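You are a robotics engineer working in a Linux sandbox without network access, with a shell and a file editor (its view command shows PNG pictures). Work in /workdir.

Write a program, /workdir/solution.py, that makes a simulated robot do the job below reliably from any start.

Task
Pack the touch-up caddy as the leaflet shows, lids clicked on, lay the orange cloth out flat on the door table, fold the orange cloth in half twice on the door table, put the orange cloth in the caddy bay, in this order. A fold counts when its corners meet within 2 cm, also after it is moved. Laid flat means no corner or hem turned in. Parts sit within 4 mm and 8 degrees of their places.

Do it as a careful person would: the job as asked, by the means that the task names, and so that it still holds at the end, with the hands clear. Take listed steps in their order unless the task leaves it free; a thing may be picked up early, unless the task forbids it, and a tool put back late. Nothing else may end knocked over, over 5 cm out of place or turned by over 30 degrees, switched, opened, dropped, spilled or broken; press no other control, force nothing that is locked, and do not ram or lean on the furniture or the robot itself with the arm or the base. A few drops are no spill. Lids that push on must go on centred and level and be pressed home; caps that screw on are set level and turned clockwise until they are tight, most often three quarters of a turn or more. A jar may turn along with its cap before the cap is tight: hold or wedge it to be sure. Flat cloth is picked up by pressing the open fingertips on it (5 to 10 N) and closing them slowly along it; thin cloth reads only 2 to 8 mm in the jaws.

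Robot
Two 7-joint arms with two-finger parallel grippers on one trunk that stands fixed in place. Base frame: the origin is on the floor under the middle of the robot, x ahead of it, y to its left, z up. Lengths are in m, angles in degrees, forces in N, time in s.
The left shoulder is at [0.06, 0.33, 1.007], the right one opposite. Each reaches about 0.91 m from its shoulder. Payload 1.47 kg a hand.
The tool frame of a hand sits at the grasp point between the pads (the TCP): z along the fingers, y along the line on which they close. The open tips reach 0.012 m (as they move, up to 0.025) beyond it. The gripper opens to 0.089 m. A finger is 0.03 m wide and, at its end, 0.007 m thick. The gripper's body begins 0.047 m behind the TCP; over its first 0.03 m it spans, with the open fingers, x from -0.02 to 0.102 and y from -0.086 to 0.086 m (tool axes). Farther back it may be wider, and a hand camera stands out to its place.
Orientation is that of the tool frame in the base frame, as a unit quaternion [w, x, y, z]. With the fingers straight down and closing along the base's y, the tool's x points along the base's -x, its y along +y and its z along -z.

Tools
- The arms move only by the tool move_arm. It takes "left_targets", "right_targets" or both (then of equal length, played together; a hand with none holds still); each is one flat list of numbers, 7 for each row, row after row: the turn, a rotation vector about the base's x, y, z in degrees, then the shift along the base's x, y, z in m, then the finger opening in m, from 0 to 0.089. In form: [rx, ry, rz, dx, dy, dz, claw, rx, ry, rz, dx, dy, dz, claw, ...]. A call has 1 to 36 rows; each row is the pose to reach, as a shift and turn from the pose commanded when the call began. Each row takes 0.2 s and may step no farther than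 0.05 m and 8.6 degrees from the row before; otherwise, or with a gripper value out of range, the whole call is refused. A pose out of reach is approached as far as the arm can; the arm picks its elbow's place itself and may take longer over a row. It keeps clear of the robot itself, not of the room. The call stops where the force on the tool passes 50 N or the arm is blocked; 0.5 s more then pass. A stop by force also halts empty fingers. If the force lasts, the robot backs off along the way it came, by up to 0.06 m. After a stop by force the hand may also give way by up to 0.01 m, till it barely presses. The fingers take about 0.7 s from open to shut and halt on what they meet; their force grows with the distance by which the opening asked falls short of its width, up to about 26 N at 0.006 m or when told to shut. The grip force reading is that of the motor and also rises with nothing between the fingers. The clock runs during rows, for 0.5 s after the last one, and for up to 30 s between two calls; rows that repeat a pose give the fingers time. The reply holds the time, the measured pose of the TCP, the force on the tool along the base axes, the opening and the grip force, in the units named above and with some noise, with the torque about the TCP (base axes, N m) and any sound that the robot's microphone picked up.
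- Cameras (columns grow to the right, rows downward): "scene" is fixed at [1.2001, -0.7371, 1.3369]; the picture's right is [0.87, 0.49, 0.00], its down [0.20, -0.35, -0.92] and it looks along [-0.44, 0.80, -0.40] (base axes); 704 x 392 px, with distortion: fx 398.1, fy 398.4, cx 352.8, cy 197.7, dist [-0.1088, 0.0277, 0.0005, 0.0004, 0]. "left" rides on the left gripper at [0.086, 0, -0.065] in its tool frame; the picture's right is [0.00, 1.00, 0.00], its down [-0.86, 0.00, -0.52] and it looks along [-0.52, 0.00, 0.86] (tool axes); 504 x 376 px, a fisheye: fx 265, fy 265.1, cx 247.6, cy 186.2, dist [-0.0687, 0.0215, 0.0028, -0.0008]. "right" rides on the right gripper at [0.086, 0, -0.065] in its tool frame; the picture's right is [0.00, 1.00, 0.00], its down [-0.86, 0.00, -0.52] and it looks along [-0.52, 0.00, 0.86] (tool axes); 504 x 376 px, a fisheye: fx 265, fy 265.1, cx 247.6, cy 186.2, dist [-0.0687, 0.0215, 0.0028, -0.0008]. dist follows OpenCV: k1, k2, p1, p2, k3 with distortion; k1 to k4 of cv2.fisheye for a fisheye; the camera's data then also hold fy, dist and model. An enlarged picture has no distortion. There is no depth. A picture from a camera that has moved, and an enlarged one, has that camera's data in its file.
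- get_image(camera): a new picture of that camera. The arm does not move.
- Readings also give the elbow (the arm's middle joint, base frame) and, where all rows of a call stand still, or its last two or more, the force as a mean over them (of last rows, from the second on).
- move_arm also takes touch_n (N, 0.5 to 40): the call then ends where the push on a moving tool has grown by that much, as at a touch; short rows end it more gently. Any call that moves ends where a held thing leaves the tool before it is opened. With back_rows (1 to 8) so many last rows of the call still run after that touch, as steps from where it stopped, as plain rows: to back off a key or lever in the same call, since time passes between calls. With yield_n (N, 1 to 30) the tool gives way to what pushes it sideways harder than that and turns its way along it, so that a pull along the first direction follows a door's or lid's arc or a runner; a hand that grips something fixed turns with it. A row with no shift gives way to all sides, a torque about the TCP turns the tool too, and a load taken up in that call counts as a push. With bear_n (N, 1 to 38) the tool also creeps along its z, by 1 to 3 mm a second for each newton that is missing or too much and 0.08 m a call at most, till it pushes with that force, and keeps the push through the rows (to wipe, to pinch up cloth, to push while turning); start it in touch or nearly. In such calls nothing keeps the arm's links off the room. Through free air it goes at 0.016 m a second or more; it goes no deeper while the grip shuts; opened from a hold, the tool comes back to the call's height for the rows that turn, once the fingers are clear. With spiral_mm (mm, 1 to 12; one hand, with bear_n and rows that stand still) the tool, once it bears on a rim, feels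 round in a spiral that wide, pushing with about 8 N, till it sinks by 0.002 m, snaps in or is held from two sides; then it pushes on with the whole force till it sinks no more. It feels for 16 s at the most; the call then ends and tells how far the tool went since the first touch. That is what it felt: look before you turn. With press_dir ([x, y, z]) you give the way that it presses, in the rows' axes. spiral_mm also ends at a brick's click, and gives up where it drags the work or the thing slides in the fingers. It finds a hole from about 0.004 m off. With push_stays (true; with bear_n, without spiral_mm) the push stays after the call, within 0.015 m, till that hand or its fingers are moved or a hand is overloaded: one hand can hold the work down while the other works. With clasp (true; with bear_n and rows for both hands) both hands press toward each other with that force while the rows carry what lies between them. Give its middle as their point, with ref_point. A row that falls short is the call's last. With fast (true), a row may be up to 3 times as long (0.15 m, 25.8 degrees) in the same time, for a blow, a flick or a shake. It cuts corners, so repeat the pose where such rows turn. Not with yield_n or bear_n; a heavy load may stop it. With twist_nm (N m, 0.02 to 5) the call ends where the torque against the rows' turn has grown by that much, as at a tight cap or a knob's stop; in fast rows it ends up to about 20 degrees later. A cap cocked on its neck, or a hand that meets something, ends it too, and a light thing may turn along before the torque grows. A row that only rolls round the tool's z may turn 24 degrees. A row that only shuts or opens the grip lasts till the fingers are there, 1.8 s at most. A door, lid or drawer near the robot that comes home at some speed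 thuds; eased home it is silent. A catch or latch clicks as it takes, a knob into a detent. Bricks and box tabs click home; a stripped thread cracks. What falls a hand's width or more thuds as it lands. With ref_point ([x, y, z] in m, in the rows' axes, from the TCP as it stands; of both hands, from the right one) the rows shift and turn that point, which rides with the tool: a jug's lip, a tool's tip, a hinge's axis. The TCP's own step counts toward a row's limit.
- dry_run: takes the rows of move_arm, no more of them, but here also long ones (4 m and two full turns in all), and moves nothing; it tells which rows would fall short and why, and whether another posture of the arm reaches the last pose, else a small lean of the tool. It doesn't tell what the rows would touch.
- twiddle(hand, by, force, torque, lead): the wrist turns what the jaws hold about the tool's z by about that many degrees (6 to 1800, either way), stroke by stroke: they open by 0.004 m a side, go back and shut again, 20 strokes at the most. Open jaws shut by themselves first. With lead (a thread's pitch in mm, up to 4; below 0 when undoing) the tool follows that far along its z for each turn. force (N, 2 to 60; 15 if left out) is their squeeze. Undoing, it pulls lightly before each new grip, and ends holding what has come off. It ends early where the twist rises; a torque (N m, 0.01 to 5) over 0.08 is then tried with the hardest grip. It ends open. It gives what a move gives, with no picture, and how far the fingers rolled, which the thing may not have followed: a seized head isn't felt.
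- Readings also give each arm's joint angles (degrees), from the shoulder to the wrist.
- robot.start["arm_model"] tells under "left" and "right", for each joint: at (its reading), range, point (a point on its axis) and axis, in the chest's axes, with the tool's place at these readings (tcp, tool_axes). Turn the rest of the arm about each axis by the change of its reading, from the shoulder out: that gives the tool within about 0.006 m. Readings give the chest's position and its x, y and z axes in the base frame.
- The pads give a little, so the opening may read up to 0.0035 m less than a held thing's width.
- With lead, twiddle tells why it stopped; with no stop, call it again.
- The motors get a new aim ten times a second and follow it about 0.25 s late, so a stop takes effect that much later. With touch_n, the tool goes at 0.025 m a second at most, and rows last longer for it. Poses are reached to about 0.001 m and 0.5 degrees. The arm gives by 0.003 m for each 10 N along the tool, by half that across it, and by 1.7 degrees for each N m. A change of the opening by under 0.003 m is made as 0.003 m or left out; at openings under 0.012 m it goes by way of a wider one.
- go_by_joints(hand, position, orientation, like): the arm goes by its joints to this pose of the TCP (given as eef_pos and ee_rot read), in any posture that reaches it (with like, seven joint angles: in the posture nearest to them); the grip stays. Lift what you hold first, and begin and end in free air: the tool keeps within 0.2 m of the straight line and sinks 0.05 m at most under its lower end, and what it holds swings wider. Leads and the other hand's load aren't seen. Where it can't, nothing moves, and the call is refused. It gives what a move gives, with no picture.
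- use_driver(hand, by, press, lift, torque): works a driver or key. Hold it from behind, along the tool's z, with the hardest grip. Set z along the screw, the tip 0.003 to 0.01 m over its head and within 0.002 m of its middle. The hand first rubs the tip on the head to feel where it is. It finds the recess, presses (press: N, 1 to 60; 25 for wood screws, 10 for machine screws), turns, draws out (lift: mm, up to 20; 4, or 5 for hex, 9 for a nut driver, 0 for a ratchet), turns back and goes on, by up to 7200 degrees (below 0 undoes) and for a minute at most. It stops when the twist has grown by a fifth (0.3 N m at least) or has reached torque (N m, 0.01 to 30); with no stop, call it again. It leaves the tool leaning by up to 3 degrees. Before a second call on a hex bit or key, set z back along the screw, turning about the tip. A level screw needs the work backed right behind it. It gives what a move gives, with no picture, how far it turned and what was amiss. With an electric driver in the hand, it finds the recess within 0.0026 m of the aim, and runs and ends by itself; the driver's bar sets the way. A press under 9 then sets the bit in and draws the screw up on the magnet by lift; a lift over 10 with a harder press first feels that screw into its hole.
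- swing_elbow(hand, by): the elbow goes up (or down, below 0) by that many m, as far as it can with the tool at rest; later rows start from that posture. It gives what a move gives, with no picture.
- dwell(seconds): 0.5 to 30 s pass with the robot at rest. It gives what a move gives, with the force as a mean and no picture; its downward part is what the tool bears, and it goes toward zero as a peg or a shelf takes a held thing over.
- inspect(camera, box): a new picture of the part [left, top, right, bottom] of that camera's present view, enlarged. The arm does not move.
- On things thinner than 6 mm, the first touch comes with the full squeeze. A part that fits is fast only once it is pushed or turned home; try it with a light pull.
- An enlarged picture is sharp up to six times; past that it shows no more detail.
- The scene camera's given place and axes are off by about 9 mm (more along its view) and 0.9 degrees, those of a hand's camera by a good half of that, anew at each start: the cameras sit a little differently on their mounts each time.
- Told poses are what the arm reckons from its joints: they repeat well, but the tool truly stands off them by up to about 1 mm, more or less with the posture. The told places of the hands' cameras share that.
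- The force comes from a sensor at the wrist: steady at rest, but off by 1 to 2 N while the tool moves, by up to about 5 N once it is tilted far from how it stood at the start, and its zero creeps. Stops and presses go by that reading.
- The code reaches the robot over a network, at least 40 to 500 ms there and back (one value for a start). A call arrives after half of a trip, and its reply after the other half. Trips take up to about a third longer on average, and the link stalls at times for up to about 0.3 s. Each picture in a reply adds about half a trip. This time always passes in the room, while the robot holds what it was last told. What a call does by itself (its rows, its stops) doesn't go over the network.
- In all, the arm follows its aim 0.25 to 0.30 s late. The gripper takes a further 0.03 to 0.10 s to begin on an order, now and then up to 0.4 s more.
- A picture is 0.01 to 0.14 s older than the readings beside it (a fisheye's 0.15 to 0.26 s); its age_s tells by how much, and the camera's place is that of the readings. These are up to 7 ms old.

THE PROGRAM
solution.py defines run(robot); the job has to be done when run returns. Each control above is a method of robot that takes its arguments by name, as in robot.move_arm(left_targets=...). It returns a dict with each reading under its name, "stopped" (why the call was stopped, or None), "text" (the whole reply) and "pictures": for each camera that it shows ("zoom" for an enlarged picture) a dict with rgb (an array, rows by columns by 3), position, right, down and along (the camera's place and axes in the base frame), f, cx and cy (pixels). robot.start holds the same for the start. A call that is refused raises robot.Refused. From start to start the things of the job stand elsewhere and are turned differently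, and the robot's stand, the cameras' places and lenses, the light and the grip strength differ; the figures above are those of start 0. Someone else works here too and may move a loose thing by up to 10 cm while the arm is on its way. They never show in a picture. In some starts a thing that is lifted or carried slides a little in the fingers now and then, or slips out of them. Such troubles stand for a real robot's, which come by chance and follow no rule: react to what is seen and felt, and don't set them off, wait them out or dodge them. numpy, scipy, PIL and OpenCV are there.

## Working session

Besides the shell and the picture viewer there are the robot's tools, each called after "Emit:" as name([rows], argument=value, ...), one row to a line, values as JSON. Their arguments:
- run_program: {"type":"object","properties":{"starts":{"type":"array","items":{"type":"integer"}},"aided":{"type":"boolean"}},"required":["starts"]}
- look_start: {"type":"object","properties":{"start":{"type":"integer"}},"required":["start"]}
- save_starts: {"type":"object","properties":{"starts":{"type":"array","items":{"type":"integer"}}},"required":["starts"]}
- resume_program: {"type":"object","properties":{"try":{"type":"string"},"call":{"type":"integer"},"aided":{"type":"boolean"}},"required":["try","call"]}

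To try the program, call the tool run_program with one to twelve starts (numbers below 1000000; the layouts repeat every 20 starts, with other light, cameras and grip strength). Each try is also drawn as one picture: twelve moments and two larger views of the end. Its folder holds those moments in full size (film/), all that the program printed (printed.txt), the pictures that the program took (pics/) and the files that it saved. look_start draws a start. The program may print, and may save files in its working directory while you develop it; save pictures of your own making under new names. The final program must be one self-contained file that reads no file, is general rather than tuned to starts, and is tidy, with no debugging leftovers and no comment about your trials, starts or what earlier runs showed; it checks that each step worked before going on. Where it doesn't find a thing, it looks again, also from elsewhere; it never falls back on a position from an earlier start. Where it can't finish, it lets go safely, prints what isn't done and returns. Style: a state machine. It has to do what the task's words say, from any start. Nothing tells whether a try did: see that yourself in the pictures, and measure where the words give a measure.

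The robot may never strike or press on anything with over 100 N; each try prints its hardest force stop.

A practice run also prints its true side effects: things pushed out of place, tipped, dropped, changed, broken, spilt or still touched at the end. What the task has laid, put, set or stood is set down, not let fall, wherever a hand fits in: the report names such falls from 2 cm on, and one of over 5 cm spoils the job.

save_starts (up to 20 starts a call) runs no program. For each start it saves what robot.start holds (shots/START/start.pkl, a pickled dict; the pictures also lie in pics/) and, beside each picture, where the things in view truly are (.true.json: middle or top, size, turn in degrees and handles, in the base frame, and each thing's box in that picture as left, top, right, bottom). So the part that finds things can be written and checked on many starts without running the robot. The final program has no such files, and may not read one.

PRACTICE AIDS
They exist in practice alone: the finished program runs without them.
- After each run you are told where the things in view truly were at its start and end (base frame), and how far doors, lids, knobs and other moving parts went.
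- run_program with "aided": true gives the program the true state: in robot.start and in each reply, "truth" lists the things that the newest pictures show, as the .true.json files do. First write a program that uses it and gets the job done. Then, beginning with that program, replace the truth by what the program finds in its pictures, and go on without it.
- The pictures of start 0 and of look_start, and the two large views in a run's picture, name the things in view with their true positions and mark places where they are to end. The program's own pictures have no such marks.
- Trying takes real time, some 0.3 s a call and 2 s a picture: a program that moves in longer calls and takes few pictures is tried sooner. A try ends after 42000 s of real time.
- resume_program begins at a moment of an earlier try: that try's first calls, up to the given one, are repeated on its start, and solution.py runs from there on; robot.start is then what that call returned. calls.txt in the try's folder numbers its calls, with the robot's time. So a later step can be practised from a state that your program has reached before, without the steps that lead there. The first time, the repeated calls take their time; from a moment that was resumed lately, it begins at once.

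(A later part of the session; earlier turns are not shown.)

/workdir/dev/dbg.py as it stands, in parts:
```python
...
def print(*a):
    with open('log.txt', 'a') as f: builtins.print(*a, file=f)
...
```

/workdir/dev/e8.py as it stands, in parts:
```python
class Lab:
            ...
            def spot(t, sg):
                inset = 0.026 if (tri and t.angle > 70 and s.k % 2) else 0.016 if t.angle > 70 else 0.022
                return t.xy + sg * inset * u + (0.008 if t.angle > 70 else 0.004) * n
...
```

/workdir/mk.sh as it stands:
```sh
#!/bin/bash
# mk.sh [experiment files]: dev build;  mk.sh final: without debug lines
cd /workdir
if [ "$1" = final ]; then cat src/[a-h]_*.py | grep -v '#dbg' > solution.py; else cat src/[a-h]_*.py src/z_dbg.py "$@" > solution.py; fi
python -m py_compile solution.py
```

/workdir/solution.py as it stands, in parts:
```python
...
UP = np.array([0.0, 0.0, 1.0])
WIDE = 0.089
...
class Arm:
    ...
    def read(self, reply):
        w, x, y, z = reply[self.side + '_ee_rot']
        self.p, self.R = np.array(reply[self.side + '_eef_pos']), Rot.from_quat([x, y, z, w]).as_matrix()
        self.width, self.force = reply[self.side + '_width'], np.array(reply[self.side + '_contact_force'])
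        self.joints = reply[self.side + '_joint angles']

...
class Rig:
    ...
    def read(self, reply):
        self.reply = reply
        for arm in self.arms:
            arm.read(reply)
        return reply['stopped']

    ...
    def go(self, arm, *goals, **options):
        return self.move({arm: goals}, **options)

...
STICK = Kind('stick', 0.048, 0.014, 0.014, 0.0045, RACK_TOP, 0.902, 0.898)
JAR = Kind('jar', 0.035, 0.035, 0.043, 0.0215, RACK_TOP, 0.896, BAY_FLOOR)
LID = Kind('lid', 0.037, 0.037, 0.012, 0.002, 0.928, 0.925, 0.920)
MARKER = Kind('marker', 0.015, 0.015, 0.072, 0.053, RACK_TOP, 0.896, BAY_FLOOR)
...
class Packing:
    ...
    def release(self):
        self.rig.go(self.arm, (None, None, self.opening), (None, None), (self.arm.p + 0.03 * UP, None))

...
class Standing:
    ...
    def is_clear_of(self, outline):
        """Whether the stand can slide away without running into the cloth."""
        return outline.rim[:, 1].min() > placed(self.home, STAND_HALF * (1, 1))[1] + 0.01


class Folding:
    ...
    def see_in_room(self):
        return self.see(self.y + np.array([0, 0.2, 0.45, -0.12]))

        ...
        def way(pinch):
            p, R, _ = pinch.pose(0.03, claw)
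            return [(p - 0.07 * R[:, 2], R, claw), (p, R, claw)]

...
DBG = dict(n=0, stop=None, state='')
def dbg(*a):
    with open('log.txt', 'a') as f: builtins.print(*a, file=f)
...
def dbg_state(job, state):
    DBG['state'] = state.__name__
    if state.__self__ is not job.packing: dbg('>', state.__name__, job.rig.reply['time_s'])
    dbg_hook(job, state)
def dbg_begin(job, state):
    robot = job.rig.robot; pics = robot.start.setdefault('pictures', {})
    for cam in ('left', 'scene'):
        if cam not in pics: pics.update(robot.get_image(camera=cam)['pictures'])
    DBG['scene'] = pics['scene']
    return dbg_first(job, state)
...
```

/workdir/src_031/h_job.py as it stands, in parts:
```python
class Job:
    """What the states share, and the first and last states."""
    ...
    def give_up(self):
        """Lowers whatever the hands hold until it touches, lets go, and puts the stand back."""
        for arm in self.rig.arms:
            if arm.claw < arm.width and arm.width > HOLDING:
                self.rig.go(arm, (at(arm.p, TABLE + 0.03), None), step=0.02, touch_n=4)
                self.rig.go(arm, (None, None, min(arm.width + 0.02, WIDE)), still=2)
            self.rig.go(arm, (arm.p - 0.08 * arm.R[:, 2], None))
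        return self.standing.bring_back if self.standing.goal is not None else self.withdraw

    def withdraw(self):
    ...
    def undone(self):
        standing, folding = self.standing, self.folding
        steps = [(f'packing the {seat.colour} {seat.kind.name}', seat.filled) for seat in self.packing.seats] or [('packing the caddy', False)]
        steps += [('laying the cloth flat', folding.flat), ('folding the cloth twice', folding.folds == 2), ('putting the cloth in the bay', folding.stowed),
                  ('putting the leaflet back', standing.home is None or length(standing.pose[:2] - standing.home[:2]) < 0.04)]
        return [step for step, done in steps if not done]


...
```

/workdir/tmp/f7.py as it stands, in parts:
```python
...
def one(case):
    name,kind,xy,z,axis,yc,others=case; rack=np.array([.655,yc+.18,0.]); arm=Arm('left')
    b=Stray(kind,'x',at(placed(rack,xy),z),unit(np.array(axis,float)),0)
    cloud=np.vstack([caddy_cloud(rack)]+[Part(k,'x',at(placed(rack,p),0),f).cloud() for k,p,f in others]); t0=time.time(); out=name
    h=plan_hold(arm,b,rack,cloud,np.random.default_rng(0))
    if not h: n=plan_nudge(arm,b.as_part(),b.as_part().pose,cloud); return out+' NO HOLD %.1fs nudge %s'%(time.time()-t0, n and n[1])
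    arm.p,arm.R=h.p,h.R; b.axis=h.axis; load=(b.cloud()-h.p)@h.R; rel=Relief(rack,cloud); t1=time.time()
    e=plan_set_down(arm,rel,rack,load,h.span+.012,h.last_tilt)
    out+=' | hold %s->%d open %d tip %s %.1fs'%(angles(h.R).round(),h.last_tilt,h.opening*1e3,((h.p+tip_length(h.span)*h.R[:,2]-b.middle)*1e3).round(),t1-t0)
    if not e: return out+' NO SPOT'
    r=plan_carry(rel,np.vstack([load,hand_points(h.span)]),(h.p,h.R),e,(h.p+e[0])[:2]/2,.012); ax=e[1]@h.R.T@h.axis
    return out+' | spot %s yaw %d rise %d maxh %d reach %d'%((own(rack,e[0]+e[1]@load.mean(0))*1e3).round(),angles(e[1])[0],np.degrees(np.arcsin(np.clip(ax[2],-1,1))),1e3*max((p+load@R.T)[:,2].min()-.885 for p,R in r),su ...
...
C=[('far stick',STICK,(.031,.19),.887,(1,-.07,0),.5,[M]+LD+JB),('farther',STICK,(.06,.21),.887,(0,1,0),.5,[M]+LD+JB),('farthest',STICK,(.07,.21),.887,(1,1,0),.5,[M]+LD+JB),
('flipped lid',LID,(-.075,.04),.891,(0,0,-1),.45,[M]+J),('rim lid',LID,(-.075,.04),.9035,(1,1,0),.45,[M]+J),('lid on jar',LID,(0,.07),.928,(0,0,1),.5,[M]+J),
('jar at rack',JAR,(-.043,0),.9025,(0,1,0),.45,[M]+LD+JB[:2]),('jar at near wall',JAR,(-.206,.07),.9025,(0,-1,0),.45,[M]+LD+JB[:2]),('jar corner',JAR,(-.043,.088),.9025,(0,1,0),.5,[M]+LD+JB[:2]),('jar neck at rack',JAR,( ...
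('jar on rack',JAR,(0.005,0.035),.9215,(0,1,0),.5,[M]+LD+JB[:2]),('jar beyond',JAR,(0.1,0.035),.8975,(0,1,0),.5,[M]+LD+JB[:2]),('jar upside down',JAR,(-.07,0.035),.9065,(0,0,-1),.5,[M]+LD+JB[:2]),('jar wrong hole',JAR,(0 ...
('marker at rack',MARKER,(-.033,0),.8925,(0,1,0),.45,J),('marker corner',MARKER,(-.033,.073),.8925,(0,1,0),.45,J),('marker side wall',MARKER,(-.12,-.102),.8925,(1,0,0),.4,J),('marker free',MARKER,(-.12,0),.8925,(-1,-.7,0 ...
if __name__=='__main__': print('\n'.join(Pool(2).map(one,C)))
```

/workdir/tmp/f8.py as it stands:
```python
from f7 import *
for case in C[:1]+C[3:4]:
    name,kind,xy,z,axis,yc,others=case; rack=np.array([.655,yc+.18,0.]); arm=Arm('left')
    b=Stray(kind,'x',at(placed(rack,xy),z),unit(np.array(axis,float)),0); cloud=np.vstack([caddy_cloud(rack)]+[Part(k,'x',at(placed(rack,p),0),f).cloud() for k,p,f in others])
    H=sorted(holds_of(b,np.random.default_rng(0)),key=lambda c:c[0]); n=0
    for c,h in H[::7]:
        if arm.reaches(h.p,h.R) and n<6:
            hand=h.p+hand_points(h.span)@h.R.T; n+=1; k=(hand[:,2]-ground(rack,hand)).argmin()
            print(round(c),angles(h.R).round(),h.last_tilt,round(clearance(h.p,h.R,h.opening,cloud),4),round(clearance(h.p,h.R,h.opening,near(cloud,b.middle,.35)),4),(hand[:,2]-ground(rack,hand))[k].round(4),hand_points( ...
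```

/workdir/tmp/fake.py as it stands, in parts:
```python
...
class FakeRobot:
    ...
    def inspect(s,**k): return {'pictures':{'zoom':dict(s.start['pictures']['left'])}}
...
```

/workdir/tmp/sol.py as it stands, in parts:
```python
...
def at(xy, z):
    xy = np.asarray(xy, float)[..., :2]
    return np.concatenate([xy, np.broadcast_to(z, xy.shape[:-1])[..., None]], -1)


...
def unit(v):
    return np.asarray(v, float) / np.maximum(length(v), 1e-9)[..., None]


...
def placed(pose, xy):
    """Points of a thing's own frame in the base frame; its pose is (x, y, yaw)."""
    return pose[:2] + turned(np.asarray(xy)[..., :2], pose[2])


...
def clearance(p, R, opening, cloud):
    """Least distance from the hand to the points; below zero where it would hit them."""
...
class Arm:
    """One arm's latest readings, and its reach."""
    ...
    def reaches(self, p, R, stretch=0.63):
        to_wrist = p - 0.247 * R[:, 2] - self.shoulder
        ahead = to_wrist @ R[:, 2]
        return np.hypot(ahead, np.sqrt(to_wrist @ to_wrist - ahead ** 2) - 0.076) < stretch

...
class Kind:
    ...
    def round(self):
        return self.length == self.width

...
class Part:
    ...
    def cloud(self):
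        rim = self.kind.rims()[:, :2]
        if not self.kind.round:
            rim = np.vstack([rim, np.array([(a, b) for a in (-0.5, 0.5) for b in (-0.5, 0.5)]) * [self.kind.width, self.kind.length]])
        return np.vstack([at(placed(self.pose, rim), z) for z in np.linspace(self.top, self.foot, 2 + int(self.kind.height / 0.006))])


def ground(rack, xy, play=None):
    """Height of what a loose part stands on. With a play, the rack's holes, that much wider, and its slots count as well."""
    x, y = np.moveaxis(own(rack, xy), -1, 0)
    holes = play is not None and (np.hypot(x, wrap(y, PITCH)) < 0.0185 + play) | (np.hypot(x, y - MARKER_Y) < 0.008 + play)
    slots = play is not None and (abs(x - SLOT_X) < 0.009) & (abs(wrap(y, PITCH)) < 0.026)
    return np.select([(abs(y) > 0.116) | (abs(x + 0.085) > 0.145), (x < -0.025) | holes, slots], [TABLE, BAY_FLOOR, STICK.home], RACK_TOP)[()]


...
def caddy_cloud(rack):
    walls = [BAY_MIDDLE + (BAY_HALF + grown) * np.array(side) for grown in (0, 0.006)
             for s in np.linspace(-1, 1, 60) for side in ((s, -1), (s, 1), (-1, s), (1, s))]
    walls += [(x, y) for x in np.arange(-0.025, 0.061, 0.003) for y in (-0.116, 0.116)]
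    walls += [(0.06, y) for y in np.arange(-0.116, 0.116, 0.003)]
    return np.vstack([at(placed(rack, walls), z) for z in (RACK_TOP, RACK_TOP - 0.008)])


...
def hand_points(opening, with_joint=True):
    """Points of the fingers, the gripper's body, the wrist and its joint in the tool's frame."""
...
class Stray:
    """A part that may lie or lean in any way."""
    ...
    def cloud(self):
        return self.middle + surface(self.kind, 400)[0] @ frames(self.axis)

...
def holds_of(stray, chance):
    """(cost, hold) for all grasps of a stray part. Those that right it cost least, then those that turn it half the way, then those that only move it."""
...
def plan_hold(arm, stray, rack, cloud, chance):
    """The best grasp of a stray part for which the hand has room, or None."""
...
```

```bash
cd /workdir && ./mk.sh && cp solution.py tmp/sol.py && cd tmp && time python f7.py && python f8.py
```

```text
far stick NO HOLD 0.3s nudge None
farther NO HOLD 0.3s nudge None
farthest NO HOLD 0.2s nudge None
flipped lid | hold [75.  0.]->0 open 49 tip [ 0.  0. -3.] 0.2s | spot [-85.  35.] yaw 75 rise -90 maxh 12 reach 0
rim lid | hold [ 15. -12.]->66 open 55 tip [ 4.  1. -3.] 0.2s | spot [-65.  15.] yaw 0 rise 77 maxh 36 reach 0
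lid on jar | hold [45. 12.]->12 open 49 tip [ 6.  6. -1.] 0.2s | spot [-85.  45.] yaw 45 rise 89 maxh 55 reach 0
jar at rack | hold [ 0. -6.]->-6 open 54 tip [-0.  0. -3.] 0.6s | spot [-65.  -5.] yaw 0 rise 0 maxh 27 reach 0
jar at near wall | hold [-60.  -6.]->72 open 68 tip [-2.  3. -1.] 0.6s | spot [-185.  175.] yaw -30 rise 78 maxh 31 reach 0
jar corner NO HOLD 1.3s nudge [-0.015 -0.026  0.   ]
jar neck at rack | hold [ 0. -6.]->72 open 47 tip [-0.  0. -3.] 0.3s | spot [-65. 195.] yaw -15 rise 77 maxh 31 reach 0
jar foot at rack | hold [180.  -6.]->72 open 47 tip [ 0.  0. -3.] 0.4s | spot [-65. 195.] yaw -15 rise 77 maxh 31 reach 0
jar on rack | hold [90. 24.]->24 open 47 tip [ 0.  4. -3.] 0.4s | spot [-65.  35.] yaw 90 rise 0 maxh 31 reach 0
jar beyond | hold [ 0. 30.]->30 open 54 tip [ 4.  0. -3.] 0.4s | spot [-45. 185.] yaw 15 rise 0 maxh 31 reach 3
jar upside down | hold [120. -24.]->62 open 47 tip [-2.  3. -9.] 0.8s | spot [-65.  55.] yaw -45 rise -4 maxh 14 reach 9
jar wrong hole | hold [45. 12.]->12 open 47 tip [3. 3. 3.] 1.0s | spot [-65.  35.] yaw 45 rise 89 maxh 31 reach 0
marker at rack | hold [0. 6.]->6 open 83 tip [-8.  0. -3.] 0.2s | spot [-75.   5.] yaw 0 rise 0 maxh 30 reach 0
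marker corner NO HOLD 0.8s nudge [-0.015 -0.026  0.   ]
marker side wall | hold [-90.   6.]->6 open 83 tip [ 0.  8. -3.] 0.3s | spot [-115.  -45.] yaw -45 rise 0 maxh 30 reach 0
marker free | hold [185. -18.]->71 open 63 tip [ 4.  0. -1.] 0.2s | spot [-85.  45.] yaw 60 rise 89 maxh 15 reach 0
marker free2 | hold [-90. -18.]->71 open 27 tip [ 0.  4. -1.] 0.3s | spot [-85. -15.] yaw -15 rise 89 maxh 15 reach 0
stick on end | hold [-45.  54.]->-24 open 26 tip [ 3. -3. -1.] 1.4s | spot [-75.  15.] yaw -45 rise 12 maxh 14 reach 0
9 [-4. 54.] 54.0 0.0062 0.0062 0.0027 [-0.014 -0.007  0.025]
11 [11. 42.] 42.0 0.0176 0.0176 0.0026 [-0.014 -0.007  0.025]
11 [-4. 54.] 54.0 0.0082 0.0082 0.0047 [-0.014 -0.007  0.025]
11 [11. 36.] 36.0 0.0184 0.0184 0.0018 [-0.014 -0.007  0.025]
12 [11. 42.] 42.0 0.0166 0.0166 0.0026 [-0.014 -0.007  0.025]
12 [11. 42.] 42.0 0.0187 0.0187 0.0046 [-0.014 -0.007  0.025]
56 [-30. -24.] 62.0 -0.009 -0.009 0.0033 [ 0.014 -0.018  0.024]
58 [-15. -18.] 68.0 0.0007 0.0007 0.0047 [ 0.014 -0.018  0.024]
58 [135. -24.] 62.0 0.0092 0.0092 0.0033 [ 0.014 -0.018  0.024]
58 [180. -24.] 62.0 -0.0195 -0.0195 0.0033 [ 0.014 -0.018  0.024]
59 [165. -12.] 72.0 -0.0013 -0.0013 0.0021 [ 0.014 -0.018  0.024]
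59 [-60. -12.] 72.0 0.0033 0.0033 0.0021 [ 0.014 -0.018  0.024]
real	0m11.498s
user	0m17.661s
sys	0m0.416s
```

```bash
cd /workdir/tmp && cat > f9.py <<'E'
from f7 import *
name,kind,xy,z,axis,yc,others=C[0]; rack=np.array([.655,yc+.18,0.]); arm=Arm('left')
b=Stray(kind,'x',at(placed(rack,xy),z),unit(np.array(axis,float)),0); cloud=np.vstack([caddy_cloud(rack)]+[Part(k,'x',at(placed(rack,p),0),f).cloud() for k,p,f in others])
print(plan_hold(arm,b,rack,cloud,np.random.default_rng(0)))
H=sorted(holds_of(b,np.random.default_rng(0)),key=lambda c:c[0])
for c,h in H[:10]:
    hand=h.p+hand_points(h.span)@h.R.T
    print(round(c),arm.reaches(h.p,h.R),clearance(h.p,h.R,h.opening,cloud),(hand[:,2]-ground(rack,hand)).min(), (hand[:, 2] > ground(rack, hand) + 0.001).all())
import inspect; print(inspect.getsource(plan_hold))
E
python f9.py
```

```text
Hold(p=array([0.663, 0.872, 0.909]), R=array([[ 0.667, -0.07 ,  0.741],
       [-0.047, -0.998, -0.052],
       [ 0.743,  0.   , -0.669]]), span=0.014, opening=np.float64(0.026000000000000006), axis=array([ 0.998, -0.07 ,  0.   ]), last_tilt=np.float64(48.0))
-4 False 0.042575347992882734 0.006000000000000005 True
-4 False 0.043575347992882735 0.008000000000000007 True
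-3 False 0.04257534799288279 0.006000000000000005 True
-3 False 0.04357534799288279 0.008000000000000007 True
-3 False 0.04257534799288279 0.006000000000000005 True
-3 False 0.04357534799288279 0.008000000000000007 True
-3 False 0.04157534799288273 0.0040000000000000036 True
-3 False 0.041889278685815656 0.006536601514252949 True
-3 False 0.04157534799288279 0.0040000000000000036 True
-3 False 0.04157534799288279 0.0040000000000000036 True
def plan_hold(arm, stray, rack, cloud, chance):
    """The best grasp of a stray part for which the hand has room, or None."""
    inside = (cloud - stray.middle) @ frames(stray.axis).T
    cloud = near(cloud[(length(inside[:, :2]) > stray.kind.width / 2 + 0.002) | (abs(inside[:, 2]) > PROFILES[stray.kind][-1][1] / 2 + 0.002)], stray.middle, 0.35)
    for _, hold in sorted(holds_of(stray, chance), key=lambda choice: choice[0]):
        if arm.reaches(hold.p, hold.R) and clearance(hold.p, hold.R, hold.opening, cloud) > 0.0015:
            hand = hold.p + hand_points(hold.span) @ hold.R.T
            if (hand[:, 2] > ground(rack, hand) + 0.001).all():
                return hold
    return None
```

```bash
cd /workdir/tmp && sed -i 's/name,kind,xy,z,axis,yc,others=case; rack/name,kind,xy,z,axis,yc,others=C[case]; rack/; s/Pool(2).map(one,C)/Pool(2).map(one,range(len(C)))/' f7.py && python f7.py
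```

```text
far stick | hold [-4. 48.]->48 open 26 tip [-4.  0.  5.] 0.3s | spot [-45. 195.] yaw 0 rise 0 maxh 7 reach 0
farther | hold [60. 42.]->42 open 50 tip [-4. -7.  5.] 0.4s | spot [-45. 205.] yaw 60 rise 0 maxh 7 reach 0
farthest | hold [45. 48.]->48 open 26 tip [6. 6. 5.] 0.2s | spot [-45. 205.] yaw 45 rise 0 maxh 7 reach 0
flipped lid | hold [120. -24.]->62 open 49 tip [ 2. -3.  3.] 0.3s | spot [-75.  45.] yaw 15 rise -4 maxh 55 reach 0
rim lid | hold [ 15. -12.]->66 open 55 tip [ 4.  1. -3.] 0.2s | spot [-65.  15.] yaw 0 rise 77 maxh 36 reach 0
lid on jar | hold [45. 12.]->12 open 49 tip [ 6.  6. -1.] 0.3s | spot [-85.  45.] yaw 45 rise 89 maxh 55 reach 0
jar at rack | hold [ 0. -6.]->-6 open 54 tip [-0.  0. -3.] 0.5s | spot [-65.  -5.] yaw 0 rise 0 maxh 27 reach 0
jar at near wall | hold [-60.  -6.]->72 open 68 tip [-2.  3. -1.] 0.5s | spot [-185.  175.] yaw -30 rise 78 maxh 31 reach 0
jar corner NO HOLD 1.1s nudge [-0.015 -0.026  0.   ]
jar neck at rack | hold [ 0. -6.]->72 open 47 tip [-0.  0. -3.] 0.5s | spot [-65. 195.] yaw -15 rise 77 maxh 31 reach 0
jar foot at rack | hold [180.  -6.]->72 open 47 tip [ 0.  0. -3.] 0.5s | spot [-65. 195.] yaw -15 rise 77 maxh 31 reach 0
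jar on rack | hold [90. 24.]->24 open 47 tip [ 0.  4. -3.] 0.4s | spot [-65.  35.] yaw 90 rise 0 maxh 31 reach 0
jar beyond | hold [ 0. 30.]->30 open 54 tip [ 4.  0. -3.] 0.4s | spot [-45. 185.] yaw 15 rise 0 maxh 31 reach 3
jar upside down | hold [120. -24.]->62 open 47 tip [-2.  3. -9.] 0.8s | spot [-65.  55.] yaw -45 rise -4 maxh 14 reach 9
jar wrong hole | hold [45. 12.]->12 open 47 tip [3. 3. 3.] 1.1s | spot [-65.  35.] yaw 45 rise 89 maxh 31 reach 0
marker at rack | hold [0. 6.]->6 open 83 tip [-8.  0. -3.] 0.4s | spot [-75.   5.] yaw 0 rise 0 maxh 30 reach 0
marker corner NO HOLD 0.8s nudge [-0.015 -0.026  0.   ]
marker side wall | hold [-90.   6.]->6 open 83 tip [ 0.  8. -3.] 0.2s | spot [-115.  -45.] yaw -45 rise 0 maxh 30 reach 0
marker free | hold [185. -18.]->71 open 63 tip [ 4.  0. -1.] 0.2s | spot [-85.  45.] yaw 60 rise 89 maxh 15 reach 0
marker free2 | hold [-90. -18.]->71 open 27 tip [ 0.  4. -1.] 0.2s | spot [-85. -15.] yaw -15 rise 89 maxh 15 reach 0
stick on end | hold [-45.  54.]->-24 open 26 tip [ 3. -3. -1.] 0.8s | spot [-75.  15.] yaw -45 rise 12 maxh 14 reach 0
```

```bash
cd /workdir && python - <<'E'
import re
p='src/h_job.py'; s=open(p).read()
s=s.replace('''        """Lowers whatever the hands hold until it touches, lets go, and puts the stand back."""
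''','''        """Lowers whatever the hands hold until it touches, lets go, and puts the stand back unless the cloth is in its way."""
''')
s=s.replace('''        return self.standing.bring_back if self.standing.goal is not None else self.withdraw
''','''        if self.standing.goal is not None and self.standing.is_clear_of(self.folding.see_in_room()):
            return self.standing.bring_back
        return self.withdraw
''')
open(p,'w').write(s)
E
cat > dev/x13.py <<'E'
import traceback, time
class Dropped(Exception): pass
RNG = None; DROPPED = Counter()
def dbg_carry(s, route):
    if DBG['state'] != 'seat_part' or DROPPED[id(s.seat)] or RNG.random() > DBG['drops']: return route
    DROPPED[id(s.seat)] += 1; n = len(route); k = int(n * RNG.uniform(0.15, 1) ** 0.6); wide = s.span + 0.005
    dbg('   DROP at row', k, 'of', n)
    s.rig.go(s.arm, *route[:k], *[(*g, wide) for g in (route + route[-1:] * 2)[k:k + 2]], step=0.025); raise Dropped
def run(robot):
    global RNG
    t0 = time.time(); job = Job(robot); state = dbg_begin(job, job.get_ready); P, F = job.packing, job.folding; errors = 0; real = None; first = True
    RNG = np.random.default_rng(int(robot.start['pictures']['left']['rgb'].astype(int).sum())); DBG['drops'] = RNG.choice(DROPS); dbg('drops', DBG['drops'])
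    while state:
        try:
            dbg_state(job, state); name = state.__name__; minutes = (time.time() - t0) / 60
            if SHUFFLE and name == 'choose_part':
                if first: first = False; pick = RNG.integers(4); P.seats.sort(key=lambda s: s.kind is not (STICK, JAR, JAR, MARKER)[pick])
                done = [s for s in P.seats if s.kind is JAR and s.filled]
                for s in P.seats:
                    if s.kind is LID and not s.filled: s.tries = (s.tries % 9) if any(d.spot[1] == s.spot[1] for d in done) else 9
                if done: P.seats.sort(key=lambda s: not (s.kind is LID and s.tries < 9))
            if name == 'note_place': dbg('PACKED', job.undone()[:-3], round(minutes))
            if minutes > PACK_CAP and name in ('take_part', 'choose_part'):
                dbg('PACK CAP'); state = job.standing.note_place if CAP > PACK_CAP else None; continue
            if name in ('lay_anew', 'lay_from_both_hands') and minutes > CAP: break
            if name == 'stow' and not all(s.filled for s in P.seats): real, job.rack = job.rack, np.array([0.68, F.y + 0.16, 0.0])
            if name in ('look_at_cloth', 'bring_back') and real is not None:
                job.rack = real
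                if name == 'bring_back': break
            state = state()
        except Dropped:
            P.release(); state = P.survey_parts
        except Exception as e:
            dbg('ERROR', traceback.format_exc()[-700:]); errors += 1
            if errors > 4: break
            if state.__self__ is P:
                if job.wood is None: break
                P.opening = P.opening or 0.05; job.rig.go(job.rig.left, (None, None, min(job.rig.left.width + 0.012, WIDE)), (job.rig.left.p + 0.04 * UP, None))
                state = P.survey_parts if errors < 3 and not isinstance(e, Trouble) else job.standing.note_place if CAP > PACK_CAP else None
            elif isinstance(e, Trouble): break
            else: state = F.look_at_cloth
    dbg('UNDONE', job.undone(), job.rig.reply['time_s'], round((time.time() - t0) / 60))
E
echo "DROPS = [1.0]; SHUFFLE = True; PACK_CAP = CAP = 13" > dev/p.py
./mk.sh dev/x13.py dev/p.py && python -m pyflakes solution.py 2>&1 | head
```

```text
python3.13: No module named pyflakes
```

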